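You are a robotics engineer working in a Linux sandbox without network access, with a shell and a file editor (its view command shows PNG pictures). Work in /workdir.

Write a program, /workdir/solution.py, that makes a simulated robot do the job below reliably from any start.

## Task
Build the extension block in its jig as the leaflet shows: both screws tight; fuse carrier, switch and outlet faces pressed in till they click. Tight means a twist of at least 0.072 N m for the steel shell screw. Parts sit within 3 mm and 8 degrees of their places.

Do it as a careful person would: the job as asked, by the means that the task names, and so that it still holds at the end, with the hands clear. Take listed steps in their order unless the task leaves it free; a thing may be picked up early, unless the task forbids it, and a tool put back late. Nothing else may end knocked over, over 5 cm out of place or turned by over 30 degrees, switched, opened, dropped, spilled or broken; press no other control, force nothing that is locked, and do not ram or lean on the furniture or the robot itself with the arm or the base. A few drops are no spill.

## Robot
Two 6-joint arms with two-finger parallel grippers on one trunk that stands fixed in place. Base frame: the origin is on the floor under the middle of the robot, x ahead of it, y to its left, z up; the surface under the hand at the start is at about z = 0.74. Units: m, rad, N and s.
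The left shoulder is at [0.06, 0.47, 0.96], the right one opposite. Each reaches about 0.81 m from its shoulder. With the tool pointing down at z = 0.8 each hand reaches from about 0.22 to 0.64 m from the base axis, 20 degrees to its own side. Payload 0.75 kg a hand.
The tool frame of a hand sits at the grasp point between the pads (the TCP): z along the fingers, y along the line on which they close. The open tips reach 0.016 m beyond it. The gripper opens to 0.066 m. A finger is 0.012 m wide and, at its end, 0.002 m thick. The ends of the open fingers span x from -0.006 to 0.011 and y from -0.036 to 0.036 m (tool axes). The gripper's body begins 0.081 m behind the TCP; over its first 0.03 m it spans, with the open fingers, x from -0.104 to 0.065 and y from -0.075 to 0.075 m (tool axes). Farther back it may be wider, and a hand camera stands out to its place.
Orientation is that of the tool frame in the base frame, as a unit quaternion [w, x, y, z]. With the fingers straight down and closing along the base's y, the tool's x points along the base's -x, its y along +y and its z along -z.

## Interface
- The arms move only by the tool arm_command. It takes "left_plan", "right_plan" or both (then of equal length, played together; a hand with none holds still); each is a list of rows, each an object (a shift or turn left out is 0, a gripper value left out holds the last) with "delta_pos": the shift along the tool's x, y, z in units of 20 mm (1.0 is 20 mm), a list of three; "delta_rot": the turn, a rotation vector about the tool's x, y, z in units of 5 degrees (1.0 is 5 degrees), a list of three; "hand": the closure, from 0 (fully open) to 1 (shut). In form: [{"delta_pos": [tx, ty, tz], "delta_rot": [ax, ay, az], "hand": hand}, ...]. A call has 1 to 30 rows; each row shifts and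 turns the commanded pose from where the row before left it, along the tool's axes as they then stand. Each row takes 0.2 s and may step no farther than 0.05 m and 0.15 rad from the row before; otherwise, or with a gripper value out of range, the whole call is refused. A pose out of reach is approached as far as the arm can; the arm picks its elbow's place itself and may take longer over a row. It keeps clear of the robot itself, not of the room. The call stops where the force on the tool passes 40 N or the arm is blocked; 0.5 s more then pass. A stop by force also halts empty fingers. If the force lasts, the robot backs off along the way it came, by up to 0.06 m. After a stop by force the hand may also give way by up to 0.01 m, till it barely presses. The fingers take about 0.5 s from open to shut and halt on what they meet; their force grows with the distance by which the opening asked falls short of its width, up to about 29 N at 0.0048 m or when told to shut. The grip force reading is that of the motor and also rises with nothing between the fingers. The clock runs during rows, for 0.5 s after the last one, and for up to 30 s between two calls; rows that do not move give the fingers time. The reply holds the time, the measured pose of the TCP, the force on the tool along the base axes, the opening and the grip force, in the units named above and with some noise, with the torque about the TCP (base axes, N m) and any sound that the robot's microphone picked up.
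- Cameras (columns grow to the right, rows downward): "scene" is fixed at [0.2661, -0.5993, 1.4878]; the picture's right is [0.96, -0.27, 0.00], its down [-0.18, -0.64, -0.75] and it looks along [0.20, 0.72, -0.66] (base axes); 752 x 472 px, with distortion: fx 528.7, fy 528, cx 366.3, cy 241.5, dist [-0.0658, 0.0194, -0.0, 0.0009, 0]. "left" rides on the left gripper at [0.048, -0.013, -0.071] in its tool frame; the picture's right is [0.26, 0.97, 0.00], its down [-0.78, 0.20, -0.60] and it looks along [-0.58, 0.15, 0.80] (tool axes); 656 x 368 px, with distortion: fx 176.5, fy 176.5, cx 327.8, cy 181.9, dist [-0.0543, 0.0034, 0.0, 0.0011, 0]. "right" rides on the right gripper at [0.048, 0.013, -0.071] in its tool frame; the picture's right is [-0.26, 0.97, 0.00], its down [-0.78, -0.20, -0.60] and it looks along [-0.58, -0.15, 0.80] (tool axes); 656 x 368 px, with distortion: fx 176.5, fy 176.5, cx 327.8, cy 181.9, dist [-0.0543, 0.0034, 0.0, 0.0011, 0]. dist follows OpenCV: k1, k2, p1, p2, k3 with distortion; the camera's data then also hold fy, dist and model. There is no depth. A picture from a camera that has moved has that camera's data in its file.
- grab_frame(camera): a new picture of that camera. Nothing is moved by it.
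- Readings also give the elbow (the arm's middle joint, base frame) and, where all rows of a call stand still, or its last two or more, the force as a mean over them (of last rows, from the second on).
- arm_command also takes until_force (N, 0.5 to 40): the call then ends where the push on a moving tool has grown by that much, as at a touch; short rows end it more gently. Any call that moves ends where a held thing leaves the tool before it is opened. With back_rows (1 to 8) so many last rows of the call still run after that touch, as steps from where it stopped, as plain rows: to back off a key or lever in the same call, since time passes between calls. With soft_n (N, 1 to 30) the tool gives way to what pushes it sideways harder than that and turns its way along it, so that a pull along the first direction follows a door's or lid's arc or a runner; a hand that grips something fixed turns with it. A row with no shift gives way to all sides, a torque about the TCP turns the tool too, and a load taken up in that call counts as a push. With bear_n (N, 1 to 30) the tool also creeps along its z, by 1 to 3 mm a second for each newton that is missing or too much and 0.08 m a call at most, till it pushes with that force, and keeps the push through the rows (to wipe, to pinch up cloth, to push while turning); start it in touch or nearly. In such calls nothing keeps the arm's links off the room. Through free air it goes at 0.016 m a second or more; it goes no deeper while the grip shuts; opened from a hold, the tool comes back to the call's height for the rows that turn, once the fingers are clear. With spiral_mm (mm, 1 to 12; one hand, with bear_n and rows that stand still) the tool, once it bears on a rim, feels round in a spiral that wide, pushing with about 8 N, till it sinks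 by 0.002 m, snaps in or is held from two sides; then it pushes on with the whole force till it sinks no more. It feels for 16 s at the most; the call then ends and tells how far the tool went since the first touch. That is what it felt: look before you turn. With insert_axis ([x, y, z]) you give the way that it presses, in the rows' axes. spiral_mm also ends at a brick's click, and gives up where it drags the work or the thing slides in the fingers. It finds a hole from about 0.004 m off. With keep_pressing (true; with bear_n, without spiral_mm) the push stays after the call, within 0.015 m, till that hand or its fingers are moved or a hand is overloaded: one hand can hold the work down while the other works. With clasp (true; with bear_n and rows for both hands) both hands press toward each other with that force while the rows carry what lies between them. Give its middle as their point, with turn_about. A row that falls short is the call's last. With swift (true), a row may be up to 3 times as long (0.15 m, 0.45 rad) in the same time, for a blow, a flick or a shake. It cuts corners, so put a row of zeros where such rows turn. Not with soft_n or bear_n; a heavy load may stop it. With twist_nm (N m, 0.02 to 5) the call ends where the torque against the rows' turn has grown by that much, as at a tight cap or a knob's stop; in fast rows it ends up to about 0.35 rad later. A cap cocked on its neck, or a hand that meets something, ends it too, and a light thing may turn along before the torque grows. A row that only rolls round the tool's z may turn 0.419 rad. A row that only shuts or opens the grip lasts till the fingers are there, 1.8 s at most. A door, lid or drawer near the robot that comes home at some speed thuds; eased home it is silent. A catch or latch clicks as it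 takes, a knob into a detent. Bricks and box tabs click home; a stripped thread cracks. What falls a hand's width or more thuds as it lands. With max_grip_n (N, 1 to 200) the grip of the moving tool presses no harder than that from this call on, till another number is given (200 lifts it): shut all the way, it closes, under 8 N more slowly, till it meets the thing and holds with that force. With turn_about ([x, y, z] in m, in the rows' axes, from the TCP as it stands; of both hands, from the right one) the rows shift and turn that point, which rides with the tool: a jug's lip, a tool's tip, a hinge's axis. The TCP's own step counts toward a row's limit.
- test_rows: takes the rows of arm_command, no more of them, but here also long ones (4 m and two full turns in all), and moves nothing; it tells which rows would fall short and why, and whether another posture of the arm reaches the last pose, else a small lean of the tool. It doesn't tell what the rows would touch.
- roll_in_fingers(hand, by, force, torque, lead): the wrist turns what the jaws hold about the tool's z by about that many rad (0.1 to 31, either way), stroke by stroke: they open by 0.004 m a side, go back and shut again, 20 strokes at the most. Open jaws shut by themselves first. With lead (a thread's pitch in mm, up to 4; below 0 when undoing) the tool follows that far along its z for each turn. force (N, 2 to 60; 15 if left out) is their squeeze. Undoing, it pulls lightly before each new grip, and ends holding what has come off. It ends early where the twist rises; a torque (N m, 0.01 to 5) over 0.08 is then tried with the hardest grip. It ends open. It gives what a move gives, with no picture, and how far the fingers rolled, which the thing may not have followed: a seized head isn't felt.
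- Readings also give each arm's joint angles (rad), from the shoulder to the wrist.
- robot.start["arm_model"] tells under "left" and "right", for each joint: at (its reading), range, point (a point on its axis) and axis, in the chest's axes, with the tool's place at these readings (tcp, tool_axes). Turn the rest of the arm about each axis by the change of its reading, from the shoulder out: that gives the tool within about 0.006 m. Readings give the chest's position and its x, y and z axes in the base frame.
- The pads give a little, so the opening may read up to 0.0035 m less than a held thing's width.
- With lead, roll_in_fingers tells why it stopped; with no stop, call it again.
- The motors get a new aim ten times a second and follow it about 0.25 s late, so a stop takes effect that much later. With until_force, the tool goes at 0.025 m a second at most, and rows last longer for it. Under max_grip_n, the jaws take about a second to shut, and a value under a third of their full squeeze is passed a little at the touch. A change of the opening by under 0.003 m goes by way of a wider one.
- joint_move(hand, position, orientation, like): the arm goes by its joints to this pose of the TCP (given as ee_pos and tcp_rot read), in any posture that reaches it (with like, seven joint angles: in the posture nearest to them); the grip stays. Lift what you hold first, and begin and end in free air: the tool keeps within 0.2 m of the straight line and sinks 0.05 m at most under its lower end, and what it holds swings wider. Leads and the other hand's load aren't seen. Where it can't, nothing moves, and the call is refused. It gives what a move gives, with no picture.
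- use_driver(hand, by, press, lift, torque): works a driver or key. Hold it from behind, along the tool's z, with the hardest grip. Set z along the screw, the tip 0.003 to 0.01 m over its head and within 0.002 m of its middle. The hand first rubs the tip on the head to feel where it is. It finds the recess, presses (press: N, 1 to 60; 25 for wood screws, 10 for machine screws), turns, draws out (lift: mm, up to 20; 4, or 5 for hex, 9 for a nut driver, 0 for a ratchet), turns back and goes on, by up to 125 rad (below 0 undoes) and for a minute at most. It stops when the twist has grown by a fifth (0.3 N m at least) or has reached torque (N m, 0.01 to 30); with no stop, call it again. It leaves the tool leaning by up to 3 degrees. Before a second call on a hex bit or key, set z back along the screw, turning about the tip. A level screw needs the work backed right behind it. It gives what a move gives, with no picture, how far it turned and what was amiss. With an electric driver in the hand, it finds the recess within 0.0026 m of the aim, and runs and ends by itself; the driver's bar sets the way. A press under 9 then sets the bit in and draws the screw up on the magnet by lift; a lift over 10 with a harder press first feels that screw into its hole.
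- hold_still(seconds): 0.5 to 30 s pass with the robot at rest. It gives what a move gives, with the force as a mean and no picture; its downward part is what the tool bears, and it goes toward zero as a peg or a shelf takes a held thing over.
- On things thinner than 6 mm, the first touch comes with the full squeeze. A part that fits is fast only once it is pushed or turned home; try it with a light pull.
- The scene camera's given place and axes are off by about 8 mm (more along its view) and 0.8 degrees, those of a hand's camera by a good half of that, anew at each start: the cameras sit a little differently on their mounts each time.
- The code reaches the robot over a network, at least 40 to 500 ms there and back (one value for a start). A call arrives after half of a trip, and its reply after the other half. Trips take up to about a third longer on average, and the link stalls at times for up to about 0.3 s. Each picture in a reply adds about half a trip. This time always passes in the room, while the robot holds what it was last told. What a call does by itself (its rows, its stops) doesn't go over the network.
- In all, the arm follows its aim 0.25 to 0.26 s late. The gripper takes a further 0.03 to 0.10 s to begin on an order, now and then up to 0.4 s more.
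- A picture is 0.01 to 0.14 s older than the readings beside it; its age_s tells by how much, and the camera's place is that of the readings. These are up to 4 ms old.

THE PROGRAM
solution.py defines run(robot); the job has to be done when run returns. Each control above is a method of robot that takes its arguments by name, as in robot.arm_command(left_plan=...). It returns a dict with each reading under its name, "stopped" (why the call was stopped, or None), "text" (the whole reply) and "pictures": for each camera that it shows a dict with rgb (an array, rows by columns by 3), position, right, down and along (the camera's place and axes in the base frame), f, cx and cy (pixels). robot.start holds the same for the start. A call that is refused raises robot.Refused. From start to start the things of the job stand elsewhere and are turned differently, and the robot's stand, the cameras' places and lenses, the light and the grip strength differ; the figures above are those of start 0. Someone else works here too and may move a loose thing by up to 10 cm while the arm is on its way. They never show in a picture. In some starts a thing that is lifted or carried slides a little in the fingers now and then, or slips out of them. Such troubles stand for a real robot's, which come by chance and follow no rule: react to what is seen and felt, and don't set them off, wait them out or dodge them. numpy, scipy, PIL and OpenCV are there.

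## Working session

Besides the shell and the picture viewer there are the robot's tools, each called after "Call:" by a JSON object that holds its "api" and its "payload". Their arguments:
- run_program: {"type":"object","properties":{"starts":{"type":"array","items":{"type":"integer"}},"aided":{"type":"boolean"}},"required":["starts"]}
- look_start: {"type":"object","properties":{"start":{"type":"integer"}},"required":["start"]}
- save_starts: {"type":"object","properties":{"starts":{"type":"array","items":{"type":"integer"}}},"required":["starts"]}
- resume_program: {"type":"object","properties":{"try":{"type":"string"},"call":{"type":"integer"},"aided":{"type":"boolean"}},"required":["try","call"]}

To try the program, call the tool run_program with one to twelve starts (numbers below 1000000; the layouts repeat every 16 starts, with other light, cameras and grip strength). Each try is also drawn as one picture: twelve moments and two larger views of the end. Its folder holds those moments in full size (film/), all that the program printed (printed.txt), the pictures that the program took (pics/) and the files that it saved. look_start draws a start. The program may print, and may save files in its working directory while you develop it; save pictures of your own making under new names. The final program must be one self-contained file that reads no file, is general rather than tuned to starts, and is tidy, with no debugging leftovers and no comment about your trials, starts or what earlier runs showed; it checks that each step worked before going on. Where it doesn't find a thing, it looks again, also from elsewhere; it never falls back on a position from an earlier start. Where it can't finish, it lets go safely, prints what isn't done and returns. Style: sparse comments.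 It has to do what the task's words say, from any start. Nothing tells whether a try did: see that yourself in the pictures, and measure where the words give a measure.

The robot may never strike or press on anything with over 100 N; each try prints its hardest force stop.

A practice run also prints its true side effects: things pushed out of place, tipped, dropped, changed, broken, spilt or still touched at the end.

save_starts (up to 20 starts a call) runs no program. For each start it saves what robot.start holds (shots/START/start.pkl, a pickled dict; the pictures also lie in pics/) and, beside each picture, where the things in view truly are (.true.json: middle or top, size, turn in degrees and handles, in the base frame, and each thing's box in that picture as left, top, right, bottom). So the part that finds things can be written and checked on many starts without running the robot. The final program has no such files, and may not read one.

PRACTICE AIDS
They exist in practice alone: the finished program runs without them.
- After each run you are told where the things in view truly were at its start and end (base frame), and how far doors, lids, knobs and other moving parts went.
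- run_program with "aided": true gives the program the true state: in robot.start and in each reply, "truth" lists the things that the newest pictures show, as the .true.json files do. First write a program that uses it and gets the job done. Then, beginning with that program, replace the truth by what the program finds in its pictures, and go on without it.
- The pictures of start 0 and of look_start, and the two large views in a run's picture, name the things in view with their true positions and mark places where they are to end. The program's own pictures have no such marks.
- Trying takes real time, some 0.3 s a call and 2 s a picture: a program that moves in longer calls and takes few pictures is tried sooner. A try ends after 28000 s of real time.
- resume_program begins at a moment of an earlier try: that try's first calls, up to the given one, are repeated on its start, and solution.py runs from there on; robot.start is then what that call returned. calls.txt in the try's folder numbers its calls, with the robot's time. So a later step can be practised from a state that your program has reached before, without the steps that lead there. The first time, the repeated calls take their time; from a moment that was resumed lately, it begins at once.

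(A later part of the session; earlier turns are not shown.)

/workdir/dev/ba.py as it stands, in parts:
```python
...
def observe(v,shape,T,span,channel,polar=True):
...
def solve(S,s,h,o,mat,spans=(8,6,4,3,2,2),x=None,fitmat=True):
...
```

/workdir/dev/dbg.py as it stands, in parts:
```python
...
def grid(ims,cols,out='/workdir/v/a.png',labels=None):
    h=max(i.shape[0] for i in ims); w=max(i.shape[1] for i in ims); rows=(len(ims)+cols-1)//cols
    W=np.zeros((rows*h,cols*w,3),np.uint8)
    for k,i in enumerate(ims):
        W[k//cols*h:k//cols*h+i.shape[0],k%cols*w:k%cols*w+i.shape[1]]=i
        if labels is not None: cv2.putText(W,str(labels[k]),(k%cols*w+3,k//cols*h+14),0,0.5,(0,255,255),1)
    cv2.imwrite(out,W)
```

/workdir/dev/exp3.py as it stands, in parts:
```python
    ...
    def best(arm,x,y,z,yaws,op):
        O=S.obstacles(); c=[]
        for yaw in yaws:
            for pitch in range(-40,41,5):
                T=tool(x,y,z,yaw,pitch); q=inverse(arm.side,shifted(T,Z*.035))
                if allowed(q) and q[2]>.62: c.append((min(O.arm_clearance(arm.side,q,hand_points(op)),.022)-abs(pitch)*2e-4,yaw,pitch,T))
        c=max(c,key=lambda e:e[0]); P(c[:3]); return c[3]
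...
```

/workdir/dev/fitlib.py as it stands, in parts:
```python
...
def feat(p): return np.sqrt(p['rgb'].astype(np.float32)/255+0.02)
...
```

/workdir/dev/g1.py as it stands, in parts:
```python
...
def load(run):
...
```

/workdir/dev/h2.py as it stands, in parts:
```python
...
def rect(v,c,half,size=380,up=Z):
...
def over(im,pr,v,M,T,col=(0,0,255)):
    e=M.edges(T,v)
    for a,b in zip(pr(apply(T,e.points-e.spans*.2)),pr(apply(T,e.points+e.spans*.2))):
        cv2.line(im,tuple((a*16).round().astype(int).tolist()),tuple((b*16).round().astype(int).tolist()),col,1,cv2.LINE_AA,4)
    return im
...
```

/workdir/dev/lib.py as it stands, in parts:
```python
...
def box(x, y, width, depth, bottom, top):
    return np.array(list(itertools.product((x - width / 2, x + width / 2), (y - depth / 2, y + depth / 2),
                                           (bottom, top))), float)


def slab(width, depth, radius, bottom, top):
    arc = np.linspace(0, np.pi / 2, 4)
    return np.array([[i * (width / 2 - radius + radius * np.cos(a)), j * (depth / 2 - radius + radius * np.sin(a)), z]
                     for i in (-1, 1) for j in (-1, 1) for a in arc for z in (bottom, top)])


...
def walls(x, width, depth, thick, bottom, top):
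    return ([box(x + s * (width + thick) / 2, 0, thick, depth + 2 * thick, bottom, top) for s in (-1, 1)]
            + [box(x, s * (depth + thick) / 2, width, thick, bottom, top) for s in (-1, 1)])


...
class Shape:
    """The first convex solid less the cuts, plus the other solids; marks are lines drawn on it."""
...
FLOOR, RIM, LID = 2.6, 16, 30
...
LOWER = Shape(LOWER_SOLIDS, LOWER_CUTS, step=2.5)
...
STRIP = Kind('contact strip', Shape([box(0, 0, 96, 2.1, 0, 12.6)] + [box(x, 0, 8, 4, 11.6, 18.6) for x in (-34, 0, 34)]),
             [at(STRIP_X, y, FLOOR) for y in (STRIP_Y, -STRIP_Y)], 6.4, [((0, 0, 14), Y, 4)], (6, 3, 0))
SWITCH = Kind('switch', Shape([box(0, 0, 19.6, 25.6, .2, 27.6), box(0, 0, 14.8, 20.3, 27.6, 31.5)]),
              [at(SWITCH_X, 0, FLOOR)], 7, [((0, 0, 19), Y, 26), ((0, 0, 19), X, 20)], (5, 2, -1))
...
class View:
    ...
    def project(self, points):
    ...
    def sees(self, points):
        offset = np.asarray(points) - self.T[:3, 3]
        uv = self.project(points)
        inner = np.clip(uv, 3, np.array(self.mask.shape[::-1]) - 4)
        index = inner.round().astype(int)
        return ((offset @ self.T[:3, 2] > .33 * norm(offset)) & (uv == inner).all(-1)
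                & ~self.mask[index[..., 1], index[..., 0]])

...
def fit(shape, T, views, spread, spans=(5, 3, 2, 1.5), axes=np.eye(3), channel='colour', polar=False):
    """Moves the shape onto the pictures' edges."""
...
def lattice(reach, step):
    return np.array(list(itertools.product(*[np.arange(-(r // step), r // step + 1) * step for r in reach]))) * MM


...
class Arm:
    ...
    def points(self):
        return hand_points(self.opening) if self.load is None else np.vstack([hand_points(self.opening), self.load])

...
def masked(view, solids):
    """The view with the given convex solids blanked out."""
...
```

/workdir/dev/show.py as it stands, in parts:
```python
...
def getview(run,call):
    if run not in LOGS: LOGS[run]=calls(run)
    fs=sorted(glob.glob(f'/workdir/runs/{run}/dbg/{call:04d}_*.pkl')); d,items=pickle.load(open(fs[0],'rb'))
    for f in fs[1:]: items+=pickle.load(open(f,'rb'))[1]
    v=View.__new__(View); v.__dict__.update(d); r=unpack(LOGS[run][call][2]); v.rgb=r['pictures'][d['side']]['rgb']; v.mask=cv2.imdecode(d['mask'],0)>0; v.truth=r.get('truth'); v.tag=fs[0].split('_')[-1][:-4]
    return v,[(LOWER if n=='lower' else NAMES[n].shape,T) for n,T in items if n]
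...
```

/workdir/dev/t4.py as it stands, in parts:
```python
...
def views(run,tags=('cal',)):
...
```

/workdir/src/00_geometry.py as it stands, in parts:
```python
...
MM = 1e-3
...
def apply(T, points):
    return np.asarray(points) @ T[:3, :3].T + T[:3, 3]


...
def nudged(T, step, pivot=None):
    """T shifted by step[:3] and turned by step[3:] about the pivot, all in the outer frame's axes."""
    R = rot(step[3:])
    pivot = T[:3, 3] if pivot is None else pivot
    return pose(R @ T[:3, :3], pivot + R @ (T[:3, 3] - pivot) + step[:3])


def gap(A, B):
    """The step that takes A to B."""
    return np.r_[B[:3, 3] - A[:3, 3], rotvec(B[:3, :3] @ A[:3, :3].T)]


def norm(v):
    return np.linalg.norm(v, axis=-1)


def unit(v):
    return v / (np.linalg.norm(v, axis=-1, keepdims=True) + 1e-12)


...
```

```bash
cd /workdir/dev; python3 show.py 010_start5 280 284 302 328 332 350; cd ../runs;  grep -h '\]   at ' 010_*/log.txt | sed 's/.*at \[//; s/\]//' | awk '{printf "%s,%s,%s  ",$1,$2,$3} END{print ""}'; sed -n '/^\[477 1029s c94/,/^\[518/p' 010_start5/log.txt | sed 's/  */ /g' | cut -c1-170
```

```text
0.8,0.4,0.9  0.7,0.1,0.1  0.,0.9,-0.3  -0.3,-0.9,-0.2  0.1,1.,0.8  0.4,0.5,-0.4  -1.4,1.6,-0.5  -0.5,1.3,-0.6  0.5,2.8,-2.2  -0.8,0.8,-1.3  0.1,-0.4,-1.  0.7,0.7,-1.1  1.8,0.9,0.9  -1.,-1.2,-0.7  0.4,0.8,0.9  -0.4,1.5,-0.1  0.3,0.2,-2.7  -0.2,1.7,1.3  0.1,0.2,3.  1.1,-1.5,1.4  0.4,-0.7,0.5  0.2,0.2,0.5  0.5,-1.4,-1.5  -0.7,0.3,-0.7  0.3,-1.5,-0.3  0.3,2.6,-4.4  -1.,-0.4,1.1  -0.9,-0.7,-0.7  -1.3,2.1,-5.6  0.8,-1.,0.7  0.1,-0.2,-1.6  -1.8,-0.1,-2.1  -0.7,-0.6,0.  -1.4,1.2,-0.4  -1.9,-0.1,-0.  -1.5,0.5,0.  -1.,0.7,-1.5  0.2,0.7,-1.8  0.3,-0.3,-0.1  1.5,-0.2,0.  0.8,1.2,-1.  1.3,0.4,0.5  2.5,-0.8,0.9  -0.1,0.6,-1.1  -1.3,-0.2,-2.6  1.5,-0.1,0.4  1.2,-1.,-0.3  -19.1,-6.1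,21.1  0.7,0.1,-0.5  0.3,-1.4,1.4  1.4,-1.4,1.8  -0.4,-0.,-0.7  -0.1,-0.6,0.3  0.1,1.1,-1.5  2.1,-0.4,1.5  -1.8,0.4,-1.1  -1.2,1.9,-1.9  1.1,-0.2,0.4  0.8,0.1,-0.1  -1.3,1.1,-1.  -0.6,0.1,-1.4  
[477 1029s c94] rest 4.86
[479 1054s c94] refit screw 0.3 [ -2.2 6. 0. -0.4 -0.3 -140.7]
[479 1054s c94] pick screw left cost 4.86 tilt 0.03 q [-0.794 0.514 1.835 -0. 0.793 -2.231]
[482 1059s c94] at [ 0.3 -1.4 1.4 -5.7 -4.4 2.4]
[483 1061s c94] width 0.0 [ 0.5 -0.5 0.5 -0.4 -7.7 -4.7]
[485 1063s c94] held screw 0.37 [ 3.4 -0.3 2.7 0.3 93.5 -0. ]
[490 1077s c95] set down screw [ 0. -110. 0.] [-1.6 0.5 -1.6 2.2 -0.5 -2.5]
[492 1081s c97] plan screw 4.86
[492 1081s c116] rest 4.86
[494 1104s c117] refit screw 0.01 [ -5.9 -2.9 -0. -0. 0. -139.7]
[494 1104s c117] pick screw left cost 4.86 tilt 0.0 q [-1.008 0.844 1.186 -0. 1.111 0.696]
[497 1109s c117] at [ 1.4 -1.4 1.8 -5.2 -4.9 -2. ]
[498 1111s c117] width 0.0 [ 1.4 -1.5 1.4 -5.2 -4.9 -2. ]
[500 1113s c117] held screw 0.01 [-0.7 -0. -2.8 0. 0. 0. ]
[504 1119s c117] set down screw [ 0. -110. 0.] [ 1.3 -1.1 -0.5 -6.7 -7.2 0.2]
[508 1127s c120] refit screw 0.01 [-0.2 -6.1 0. 0. -0. -0.1]
[508 1127s c120] pick screw left cost 4.86 tilt 0.0 q [-0.999 0.875 1.119 0. 1.148 0.566]
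[511 1132s c120] at [-0.4 -0. -0.7 0.6 3.4 2.3]
[512 1134s c120] width 0.0 [-0.4 -0.4 -0.7 -0.8 2.1 -0.6]
[514 1136s c120] held screw 0.0 [ 5.7 -0.7 2.6 0. 105.7 0. ]
[518 1149s c120] held screw 0.33 [ -5.5 0.8 -2.3 0. -104.9 -0. ]
```

View /workdir/v/a.png

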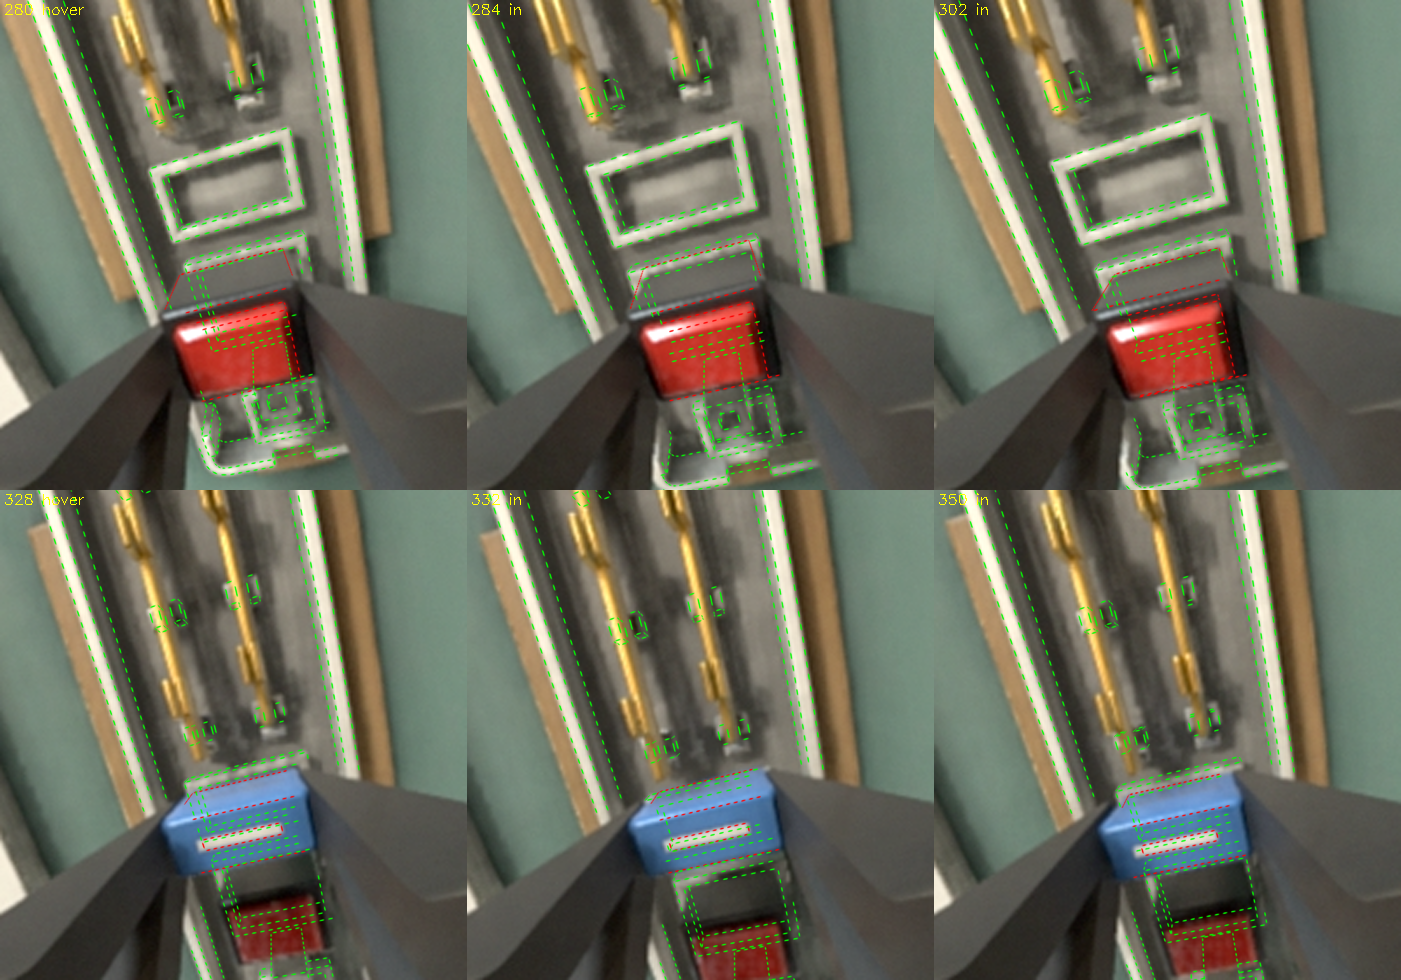

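```bash
cd /workdir/dev; cat > h6.py <<'E'
from show import *
from ba import observe
from h2 import rect,over
def make(p):
    S=([slab(220,56,6,0,p['rim'])]+[w for x in('p0','p1') for w in walls(p[x],p['ph'],p['ph'],p['pt'],FLOOR,p['pz'])]
     +walls(p['fx'],p['fw'],p['fd'],p['ft'],FLOOR,p['fz'])+walls(p['sx'],p['sw'],p['sd'],p['st'],FLOOR,p['sz'])+walls(p['cx'],p['cw'],p['cd'],p['ct'],FLOOR,p['cz'])
     +[box(p['kx']+x,a*p['ky']+b*(p['kg']+p['kt'])/2,p['kl'],p['kt'],FLOOR,p['kz']) for x in(-p['k1'],-p['k2'],p['k2'],p['k1']) for a in(-1,1) for b in(-1,1)]
     +[box(p['kx']+b*(p['ex']+p['et']/2),a*p['ky'],p['et'],p['ew'],FLOOR,p['ez']) for a in(-1,1) for b in(-1,1)]
     +[box(a*p['tx'],b*p['ty'],p['tl'],p['tt'],FLOOR,p['tz']) for a in(-1,1) for b in(-1,1)])
    return Shape(S,[slab(p['il'],p['iw'],3,FLOOR,20),box(108.5,0,4,p['nw'],p['nz'],20)],step=1.5)
p=dict(rim=16,p0=-100,p1=79,ph=4.8,pt=2.6,pz=26.6,fx=28,fw=12.8,fd=28.8,ft=2.4,fz=11,sx=56,sw=20.8,sd=26.8,st=2.4,sz=11,cx=97,cw=14.6,cd=18.8,ct=2.4,cz=8,kx=-37,ky=9.5,kg=2.8,kt=2.3,kl=4.6,kz=10,k1=45,k2=15,ex=48.4,et=2.4,ew=7,ez=10,tx=94,ty=23.3,tl=8,tt=2.4,tz=20,il=214,iw=50,nw=13,nz=12)
p0=dict(p); items=[]
for run in('010_start2','010_start4','010_start5','010_start14'):
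    fs=sorted(glob.glob(f'/workdir/runs/{run}/dbg/*_hover.pkl')); h=[int(os.path.basename(f)[:4]) for f in fs]; J=[T for s,T in getview(run,h[0])[1] if s is LOWER][0]
    got=[]
    for f in sorted(glob.glob(f'/workdir/runs/{run}/dbg/*.pkl')):
        c=int(os.path.basename(f)[:4])
        if c<h[0]-12 or c>h[3]: continue
        v,it=getview(run,c)
        if v.tag in('in','rim'): continue
        sol=[apply(T,s*MM) for sh,T in it if sh is not LOWER for s in sh.solids]
        if c>h[0]: sol+=[apply(J@STRIP.seats[k],s*MM) for k in range(1+(c>h[1])) for s in STRIP.shape.solids]
        if c>h[2]+10: sol+=[apply(J@SWITCH.seats[0],s*MM) for s in SWITCH.shape.solids]
        v=masked(v,sol); f=fit(LOWER,J,[v],(1.5,1.5,1,.3,.3,.4),(4,3,2,1.5),polar=True)
        if f.count>150 and f.score>.35: got.append([v,f.T,f.T])
    items+=got[::max(1,len(got)//7)]
for s,ks in((0,range(16,21)),(9,range(21,28)),(3,range(26,33))):
    S=pickle.load(open(f'S8_{s}.pkl','rb'))
    for k in ks:
        v=S.views[k]; f=fit(LOWER,S.jig,[v],(1.5,1.5,1,.3,.3,.4),(4,3,2,1.5),polar=True)
        if f.count>350: items.append([v,f.T,f.T])
print(len(items)); keys=list(p)
from scipy.spatial import cKDTree
for it in range(5):
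    M=make(p); A=[];r=[];n=len(keys)+6*len(items); pri=[]; D=[]
    for k in keys:
        N=make(dict(p,**{k:p[k]+.02})); feat=lambda S:np.c_[S.points,abs(unit(S.spans))*.01]
        dd=N.points[cKDTree(feat(N)).query(feat(M))[1]]-M.points; dd-=unit(M.spans)*(dd*unit(M.spans)).sum(1)[:,None]; dd[norm(dd)>1e-4]=0; D.append(dd)
    tree=cKDTree(M.points)
    for i,(v,T,T0) in enumerate(items):
        o=observe(v,M,T,1.5 if it>1 else 2.5,'colour',True); uv=v.project(apply(T,o.P)); J=np.zeros((len(uv),n)); idx=tree.query(o.P)[1]
        for k,dd in enumerate(D): J[:,k]=((v.project(apply(T,o.P+dd[idx]))-uv)*o.n).sum(1)/.02
        for k in range(6): J[:,len(keys)+6*i+k]=((v.project(apply(nudged(T,np.eye(6)[k]*1e-5),o.P))-uv)*o.n).sum(1)*100
        e=o.d-(uv*o.n).sum(1); ww=o.w/np.sqrt(1+(e/.6)**2)/.5; A.append(J*ww[:,None]); r.append(e*ww); pri.append(gap(T0,T)*1e3)
    sg=np.r_[[.01 if k=='rim' else 1.5 for k in keys],np.tile([1.5,1.5,1.5,4,4,6],len(items))]; cur=np.r_[[p[k]-p0[k] for k in keys],np.concatenate(pri)]
    A=np.vstack(A); H=A.T@A+np.diag(sg**-2); x=np.linalg.solve(H,A.T@np.concatenate(r)-cur/sg**2)
    for k,key in enumerate(keys): p[key]+=x[k]
    for i,m in enumerate(items): m[1]=nudged(m[1],x[len(keys)+6*i:][:6]*1e-3)
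print(' '.join(f'{k}={p[k]:.1f}' for k in keys))
M=make(p); ims=[]
for c in((12,0,8),(40,0,8),(92,0,10)):
    c=np.array(c)*MM; best=sorted([m for m in items if m[0].sees(apply(m[1],c+lattice((12,12,0),12))).all()],key=lambda m:norm(m[0].T[:3,3]-apply(m[1],c))*(1+1.5*abs(unit(m[0].T[:3,3]-apply(m[1],c))[2]-.65)))
    for v,T,_ in best[:3:2]:
        im,pr=rect(v,apply(T,c),.03,370); ims+=[im.copy(),over(im,pr,v,M,T)]
grid(ims,4)
E
python3 h6.py
```

```text
Traceback (most recent call last):
  File "/workdir/dev/h6.py", line 3, in <module>
    from h2 import rect,over
  File "/workdir/dev/h2.py", line 2, in <module>
    from aid import NAMES
  File "/workdir/dev/aid.py", line 2, in <module>
    np.set_printoptions(precision=3,suppress=True,linewidth=250)
    ^^
NameError: name 'np' is not defined
```

View /workdir/v/a.png

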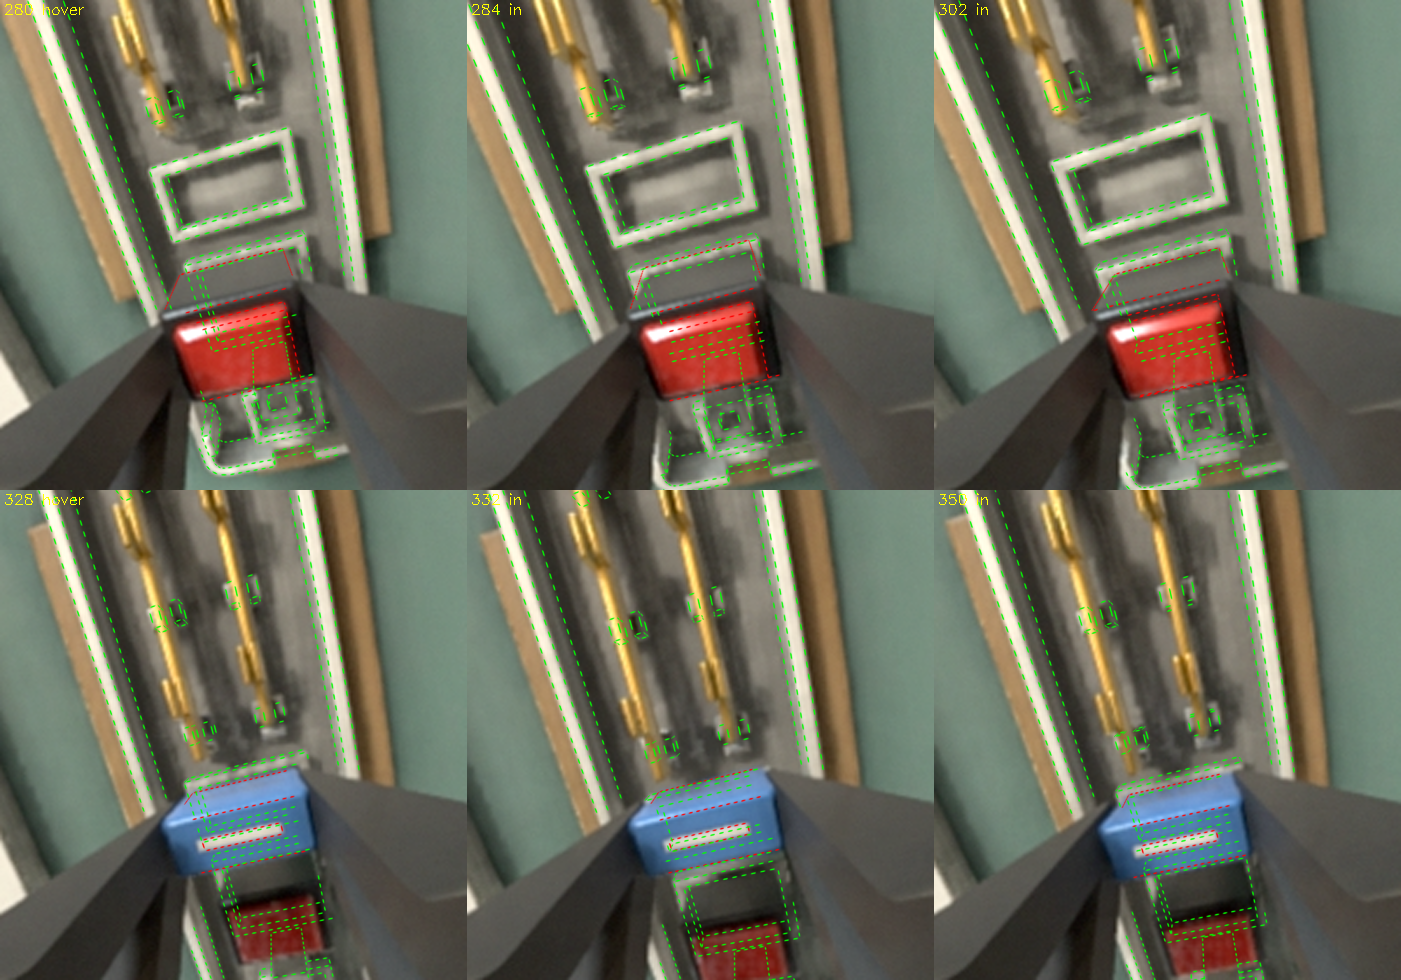

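```bash
cd /workdir; ls; ls src dev runs; wc -l src/*.py
```

```text
dev
pics
runs
shots
solution.py
src
start0
v
dev:
C25.pkl
S7_0.pkl
S7_11.pkl
S7_2.pkl
S7_3.pkl
S7_7.pkl
S7_9.pkl
S8_0.pkl
S8_11.pkl
S8_2.pkl
S8_3.pkl
S8_9.pkl
V1.pkl
V_005_start13.pkl
V_005_start14.pkl
V_005_start2.pkl
V_006_start9.pkl
__pycache__
a1.py
a2.py
a3.py
a4.py
a5.py
a6.py
a7.py
a8.py
a9.py
aid.py
ba.py
build.py
c1.py
cam.py
dbg.py
dry.py
exp1.py
exp2.py
exp3.py
exp4.py
f1.py
f2.py
f3.py
f4.py
fitlib.py
g1.py
g2.py
g3.py
h1.py
h2.py
h3.py
h4.py
h5.py
h6.py
k1.py
k2.py
k3.py
k4.py
k5.py
k6.py
k7.py
kin.py
lib.py
models.py
mont.py
o1.txt
o2.txt
rec.py
s1.py
show.py
t1.py
t2.py
t3.py
t4.out
t4.py

runs:
002_start1
003_start0
004_start14
004_start9
005_start13
005_start14
005_start2
006_start0
006_start14
006_start2
006_start9
007_start0
007_start11
007_start2
007_start3
007_start7
007_start9
008_start0
008_start1
008_start10
008_start11
008_start2
008_start3
008_start5
008_start9
009_start1
009_start10
009_start3
009_start5
010_start14
010_start2
010_start4
010_start5

src:
00_geometry.py
10_shapes.py
15_parts.py
20_vision.py
30_room.py
40_arm.py
50_survey.py
60_handling.py
70_board.py
  133 src/00_geometry.py
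  138 src/10_shapes.py
   51 src/15_parts.py
  183 src/20_vision.py
   73 src/30_room.py
  202 src/40_arm.py
  182 src/50_survey.py
  248 src/60_handling.py
   96 src/70_board.py
 1306 total
```

```bash
cd /workdir/src; cat 00_geometry.py 10_shapes.py 15_parts.py
```

```text
"""Builds the extension block: finds the parts, pulls the jig within reach, assembles, pushes the jig back."""
import copy
import functools
import itertools
from types import SimpleNamespace as Record

import cv2
import numpy as np
from scipy.optimize import least_squares
from scipy.spatial import ConvexHull

MM = 1e-3
DEG = np.pi / 180
X, Y, Z = np.eye(3)


# ---------------------------------------------------------------- geometry

def rot(vector):
    return cv2.Rodrigues(np.array(vector, float))[0]


def rotvec(R):
    return cv2.Rodrigues(np.ascontiguousarray(R[:3, :3]))[0].ravel()


def pose(R=None, p=(0, 0, 0)):
    T = np.eye(4)
    T[:3, 3] = p
    if R is not None:
        T[:3, :3] = R
    return T


def at(x=0, y=0, z=0, yaw=0):
    return pose(rot(Z * yaw), np.array([x, y, z]) * MM)


def inv(T):
    return pose(T[:3, :3].T, -T[:3, :3].T @ T[:3, 3])


def apply(T, points):
    return np.asarray(points) @ T[:3, :3].T + T[:3, 3]


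def shifted(T, shift):
    return pose(T[:3, :3], T[:3, 3] + shift)


def nudged(T, step, pivot=None):
    """T shifted by step[:3] and turned by step[3:] about the pivot, all in the outer frame's axes."""
    R = rot(step[3:])
    pivot = T[:3, 3] if pivot is None else pivot
    return pose(R @ T[:3, :3], pivot + R @ (T[:3, 3] - pivot) + step[:3])


def gap(A, B):
    """The step that takes A to B."""
    return np.r_[B[:3, 3] - A[:3, 3], rotvec(B[:3, :3] @ A[:3, :3].T)]


def norm(v):
    return np.linalg.norm(v, axis=-1)


def unit(v):
    return v / (np.linalg.norm(v, axis=-1, keepdims=True) + 1e-12)


def wrap(angle):
    return (angle + np.pi) % (2 * np.pi) - np.pi


def yaw_of(T):
    return np.arctan2(T[1, 0], T[0, 0])


def level(angle):
    return np.array([np.cos(angle), np.sin(angle), 0])


def downward(yaw, pitch=0, lean=0):
    """Tool axes with the camera's side toward yaw; a positive pitch lowers the camera's side."""
    return rot(Z * yaw) @ np.diag([1., -1, -1]) @ rot(X * lean) @ rot(-Y * pitch)


# ---------------------------------------------------------------- arm kinematics

SHOULDER = {'left': np.array([.06, .47, .96]), 'right': np.array([.06, -.47, .96])}
UPPER_ARM, FOREARM, HAND = np.array([.06, 0, .3]), .3, .19975
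LOWEST = np.array([-2.9, -1.7, .5, -2.9, .3, -2.95])
HIGHEST = np.array([2.9, 1.18, 2.9, 2.9, 2.12, 2.95])


def chain(side, q):
    """Tool pose, elbow, wrist and joint axes."""
    waist = rot(Z * q[0])
    elbow = SHOULDER[side] + waist @ rot(Y * q[1]) @ UPPER_ARM
    forearm = waist @ rot(Y * (q[1] + q[2])) @ rot(Z * q[3])
    wrist = elbow + FOREARM * forearm[:, 2]
    R = forearm @ rot(Y * q[4]) @ rot(Z * q[5])
    axes = np.array([Z, waist[:, 1], waist[:, 1], forearm[:, 2], forearm[:, 1], R[:, 2]])
    return pose(R, wrist + HAND * R[:, 2]), elbow, wrist, axes


def forward(side, q):
    return chain(side, q)[0]


def jacobian(side, q, point):
    _, elbow, wrist, axes = chain(side, q)
    origins = np.array([SHOULDER[side], SHOULDER[side], elbow, wrist, wrist, wrist])
    return np.c_[np.cross(axes, point - origins), axes].T


def inverse(side, T):
    """Joint angles for a tool pose; beyond reach the elbow comes out straight."""
    w = T[:3, 3] - HAND * T[:3, 2] - SHOULDER[side]
    length, crank = norm(UPPER_ARM), np.arctan2(UPPER_ARM[0], UPPER_ARM[2])
    bend = np.arccos(np.clip((w @ w - length ** 2 - FOREARM ** 2) / (2 * length * FOREARM), -1, 1))
    waist = np.arctan2(w[1], w[0])
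    lift = (np.arctan2(np.hypot(w[0], w[1]), w[2]) - crank
            - np.arctan2(FOREARM * np.sin(bend), length + FOREARM * np.cos(bend)))
    M = (rot(Z * waist) @ rot(Y * (lift + bend + crank))).T @ T[:3, :3]
    return np.array([waist, lift, bend + crank, np.arctan2(M[1, 2], M[0, 2]),
                     np.arccos(np.clip(M[2, 2], -1, 1)), np.arctan2(M[2, 1], -M[2, 0])])


def allowed(q):
    return bool(np.all(q > LOWEST) and np.all(q < HIGHEST))


# ---------------------------------------------------------------- shapes (mm)

def box(x, y, width, depth, bottom, top):
    return np.array(list(itertools.product((x - width / 2, x + width / 2), (y - depth / 2, y + depth / 2),
                                           (bottom, top))), float)


def slab(width, depth, radius, bottom, top):
    arc = np.linspace(0, np.pi / 2, 4)
    return np.array([[i * (width / 2 - radius + radius * np.cos(a)), j * (depth / 2 - radius + radius * np.sin(a)), z]
                     for i in (-1, 1) for j in (-1, 1) for a in arc for z in (bottom, top)])


def lathe(*profile, x=0, sides=12):
    angles = np.arange(sides) * 2 * np.pi / sides
    return np.array([[x + r * np.cos(a), r * np.sin(a), z] for a in angles for r, z in profile])


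def walls(x, width, depth, thick, bottom, top):
    return ([box(x + s * (width + thick) / 2, 0, thick, depth + 2 * thick, bottom, top) for s in (-1, 1)]
            + [box(x, s * (depth + thick) / 2, width, thick, bottom, top) for s in (-1, 1)])


def outline(x, y, width, depth, z):
    corners = box(x, y, width, depth, z, z)[[0, 2, 6, 4]]
    return [(corners[k - 1], corners[k]) for k in range(4)]


def fill(x, y, z, step):
    """Points over the surface of a box given by its three ranges."""
    axes = [np.linspace(a, b, 1 + int(np.ceil((b - a) / step))) for a, b in (x, y, z)]
    points = np.array(list(itertools.product(*axes)))
    return points[((points == points.min(0)) | (points == points.max(0))).any(1)]


class Shape:
    """The first convex solid less the cuts, plus the other solids; marks are lines drawn on it."""

    def __init__(self, solids, cuts=(), marks=(), step=1.5):
        self.solids, self.cuts = solids, len(cuts)
        self.corners = np.vstack(solids) * MM
        planes, self.first, lines = [], [], []
        for k, points in enumerate([solids[0], *cuts, *solids[1:]]):
            hull = ConvexHull(points * MM)
            eq = hull.equations
            self.first.append(len(planes))
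            planes += list(eq[np.unique(np.round(eq, 6) + 0., axis=0, return_index=True)[1]])
            for i, neighbours in enumerate(hull.neighbors):
                for corner, j in enumerate(neighbours):
                    if j > i and eq[i, :3] @ eq[j, :3] < .9999:
                        lines.append((*hull.points[np.delete(hull.simplices[i], corner)], k))
        lines += [(a * MM, b * MM, -1) for a, b in marks]
        self.planes = np.array(planes)
        self.owner = np.repeat(np.arange(len(self.first)), np.diff(self.first + [len(planes)]))
        samples = []
        for a, b, k in lines:
            n = int(np.clip(norm(b - a) / (step * MM), 1, 100))
            samples += [np.r_[a + (b - a) * (i + .5) / n, (b - a) / n, k] for i in range(n)]
        samples = np.array(samples)
        self.points, self.spans, self.is_mark = samples[:, :3], samples[:, 3:6], samples[:, 6] < 0

    def cast(self, origin, rays):
        """Distance (9 where nothing is hit), surface normal and solid along each ray."""
        slope = (rays @ self.planes[:, :3].T).astype(np.float32)
        slope[slope == 0] = 1e-12
        t = -(self.planes[:, :3] @ origin + self.planes[:, 3]).astype(np.float32) / slope
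        enter = np.maximum.reduceat(np.where(slope < 0, t, -9), self.first, axis=1)
        leave = np.minimum.reduceat(np.where(slope > 0, t, 9), self.first, axis=1)
        n, row = self.cuts + 1, np.arange(len(rays))
        through = np.zeros(len(rays), int)
        for _ in range(min(self.cuts, 3)):
            exits = np.where((enter[:, 1:n] < enter[:, :1] + 2e-6) & (leave[:, 1:n] > enter[:, :1]), leave[:, 1:n], -9)
            cut = exits.argmax(1)
            inside = exits[row, cut] > 0
            enter[inside, 0], through[inside] = exits[row, cut][inside], cut[inside] + 1
        enter[(enter > leave - 2e-6) | (enter < 0)] = 9
        enter[:, 1:n] = 9
        solid = enter.argmin(1)
        depth = enter[row, solid]
        solid = np.where(solid == 0, through, solid)
        face = np.where(self.owner == solid[:, None], np.abs(t - depth[:, None]), 99).argmin(1)
        normal = self.planes[face, :3] * np.where((solid > 0) & (solid < n), -1, 1)[:, None]
        return depth, normal, np.where(depth < 9, solid, -1)

    def edges(self, T, view):
        """The edge samples that the view shows; each one's side vector points to the farther surface."""
        i = np.flatnonzero(view.sees(apply(T, self.points)))
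        origin = apply(inv(T), view.T[:3, 3])
        distance = norm(self.points[i] - origin)
        ray = unit(self.points[i] - origin)
        side = np.cross(ray, unit(self.spans[i]))
        across, side = norm(side), unit(side)
        a, b = (self.cast(origin, ray + s * side * 4e-5 / distance[:, None]) for s in (1, -1))
        swap = a[0] < b[0]
        jump = np.abs(a[0] - b[0]) > 8e-4
        keep = ((np.abs(np.minimum(a[0], b[0]) - distance) < 6e-4) & (across > .15)
                & (jump | ((a[1] * b[1]).sum(1) < .8) | self.is_mark[i]))
        outer = np.maximum(a[0], b[0]) > 8
        far_up = (np.where(swap, b[1][:, 2], a[1][:, 2]) > .9) & ~outer
        near_up = np.where(swap, a[1][:, 2], b[1][:, 2]) > .9
        shade = np.where(near_up & (~far_up | jump), -1, np.where(far_up & ~near_up & ~jump, 1, 0))
        return Record(points=self.points[i][keep], spans=self.spans[i][keep], outer=outer[keep], shade=shade[keep],
                      side=(side * np.where(swap, -1, 1)[:, None])[keep], mark=self.is_mark[i][keep])


# The jig's frame: origin under the middle of the lower shell, x toward the cord, y away from the robot.
FLOOR, RIM, LID = 2.6, 16, 30
SCREW_X, FACE_X, FUSE_X, SWITCH_X, SLEEVE_X, STRIP_X, STRIP_Y = (-100, 79), (-71, -37, -3), 28, 56, 97, -37, 9.5
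MAT, BOARD = (0, -45, 526, 240), (0, -45, 536, 250)
BOARD_THICKNESS = 12
BENCH_FRONT = -.28
STOPS = [box(s * 115.5, 0, 10, 28, 0, 6) for s in (-1, 1)] + [box(0, s * 33.5, 100, 10, 0, 6) for s in (-1, 1)]
FIXTURES = ([box(187, -33, 30, 26, 0, 6), box(172, -100, 56, 22, 0, 12), box(237, -107, 30, 30, 0, 58)]
            + [box(-205 + x, y, 10, 16, 0, 6) for x in (-40, 40) for y in (0, 40)])
LOWER_SOLIDS = ([slab(220, 56, 6, 0, RIM)]
                + [wall for x in SCREW_X for wall in walls(x, 4.8, 4.8, 2.6, FLOOR, 26.6)]
                + walls(FUSE_X, 12.8, 28.8, 2.4, FLOOR, 9.6) + walls(SWITCH_X, 20.8, 26.8, 2.4, FLOOR, 9.6)
                + walls(SLEEVE_X, 14.6, 18.8, 2.4, FLOOR, 7)
                + [box(x, a * STRIP_Y + b * 2.55, 4.6, 2.3, FLOOR, 9) for x in (-82, -51, -21, 8)
                   for a in (-1, 1) for b in (-1, 1)]
                + [box(a * 94, b * 23.3, 8, 2.4, FLOOR, 20) for a in (-1, 1) for b in (-1, 1)])
LOWER_CUTS = [slab(214, 50, 3, FLOOR, RIM), box(108.5, 0, 3, 13, 12, RIM)]
LOWER = Shape(LOWER_SOLIDS, LOWER_CUTS, step=2.5)
MAT_SHAPE = Shape([box(*MAT, -.01, 0)], step=5)

# A finger in the tool's axes, from its pad's plane outward; the lines are its outline as the hand's camera sees it.
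FINGER = [np.array([[-1.3, 0, 16], [8, 0, 16], [8.3, 2.4, 16], [-1.3, 2.4, 16], [-29, 7.7, -60], [24, 7.7, -60],
                    [19, 25, -35], [-19, 25, -35], [24, 26, -60], [-29, 26, -60]]),
          np.array([[x, y, z] for y in (7, 26) for x, z in ((18, -38), (27, -46), (28, -56), (22, -85),
                                                            (-24, -85), (-24, -45))])]
FINGER_LINES = [((-3.7, .7, 9.4), (-24, 6.4, -46.7), 14, 1), ((1.5, 0, 16), (5.2, 0, 16), 3, -1),
                ((9.4, 4.9, 10.5), (17, 21.7, -27.7), 12, -1)]


def on_finger(points, sign, width):
    return np.asarray(points, float) * [1, sign, 1] + [0, sign * width / MM / 2, 0]


def along_x(points, z):
    return points[:, [2, 1, 0]] + [0, 0, z]


def ring(y, radius, z):
    points = lathe((radius, z), sides=10) + [0, y, 0]
    return list(zip(points, np.roll(points, 1, 0)))


class Kind:
    """A sort of part. Its frame has the origin under its middle and the jig's axes when it is in place.

    holds: (point, closing axis, width); the first is the one to assemble with.
    bites: how far the fingertips may reach past that point; depth: how far the part sinks into its seat.
    """

    def __init__(self, name, shape, seats, depth, holds, bites, twins=2):
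        self.name, self.shape, self.seats, self.depth = name, shape, seats, depth * MM
        self.low, self.high = shape.corners.min(0), shape.corners.max(0)
        self.middle = (self.low + self.high) / 2
        self.skin = fill(*zip(self.low, self.high), .012)
        self.twins = [at(yaw=2 * np.pi * k / twins) for k in range(twins)]
        self.grips = []
        for (point, axis, width), angle, flip, bite in itertools.product(holds, np.arange(-180, 180, 7.5) * DEG,
                                                                         (0, np.pi), bites):
            R = rot(axis * angle) @ downward(flip + np.pi / 2 * axis[0])
            self.grips.append(Record(T=pose(R, (point + R @ [-3.4, 0, bite - 16]) * MM), width=width * MM,
                                     shallow=bites[0] - bite, main=axis is holds[0][1]))


STRIP = Kind('contact strip', Shape([box(0, 0, 96, 2.1, 0, 12.6)] + [box(x, 0, 8, 4, 11.6, 18.6) for x in (-34, 0, 34)]),
             [at(STRIP_X, y, FLOOR) for y in (STRIP_Y, -STRIP_Y)], 6.4, [((0, 0, 14), Y, 4)], (6, 3, 0))
SWITCH = Kind('switch', Shape([box(0, 0, 19.6, 25.6, .2, 27.6), box(0, 0, 14.8, 20.3, 27.6, 31.5)]),
              [at(SWITCH_X, 0, FLOOR)], 7, [((0, 0, 19), Y, 26), ((0, 0, 19), X, 20)], (5, 2, -1))
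FUSE = Kind('fuse carrier', Shape([box(0, 0, 11.7, 27.6, .2, 29.8)], marks=outline(0, 0, 2.4, 16.5, 29.8)),
            [at(FUSE_X, 0, FLOOR)], 7, [((0, 0, 20), Y, 28), ((0, 0, 20), X, 12)], (5, 2, -1))
SLEEVE = Kind('cord sleeve', Shape([box(0, 0, 13.8, 17.5, .2, 19.6), along_x(lathe((6.7, 7), (4.1, 24.1)), 11.7)]),
              [at(SLEEVE_X, 0, FLOOR)], 4.4, [((0, 0, 13), Y, 18), ((8.5, 0, 11.7), X, 31)], (4, 1, -2), twins=1)
UPPER = Kind('upper shell',
             Shape([slab(220, 56, 6, 0, 13.8)],
                   [slab(214, 50, 3, 0, 11.4)] + [box(x, 0, 26, 34, 11, 14) for x in FACE_X]
                   + [box(FUSE_X, 0, 13.4, 29.4, 11, 14), box(SWITCH_X, 0, 21.4, 27.6, 11, 14)]
                   + [lathe((2.5, 11), (2.5, 14), x=x) for x in SCREW_X], step=2),
             [at(0, 0, RIM)], 5.2, [((x, 0, 8), Y, 56) for x in (3, -22, 28)], (4, 1), twins=1)
SCREW = Kind('screw', Shape([lathe((4.5, 16.2), (4.5, 19.4)), lathe((2.1, 0), (2.1, 16.2))], step=1),
             [at(x, 0, LID - 16) for x in SCREW_X], 16, [((0, 0, 18), Y, 9)], (3, 1), twins=12)
FACE = Kind('outlet face', Shape([slab(31, 38.8, 3, 6.8, 11.8), box(0, 0, 25, 33, 0, 6.8)],
                                 marks=ring(9.5, 2.4, 11.8) + ring(-9.5, 2.4, 11.8)),
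            [at(x, 0, LID - 7) for x in FACE_X], 7, [((0, 0, 9.5), Y, 39), ((0, 0, 9.5), X, 31)], (4, 1.5))
```

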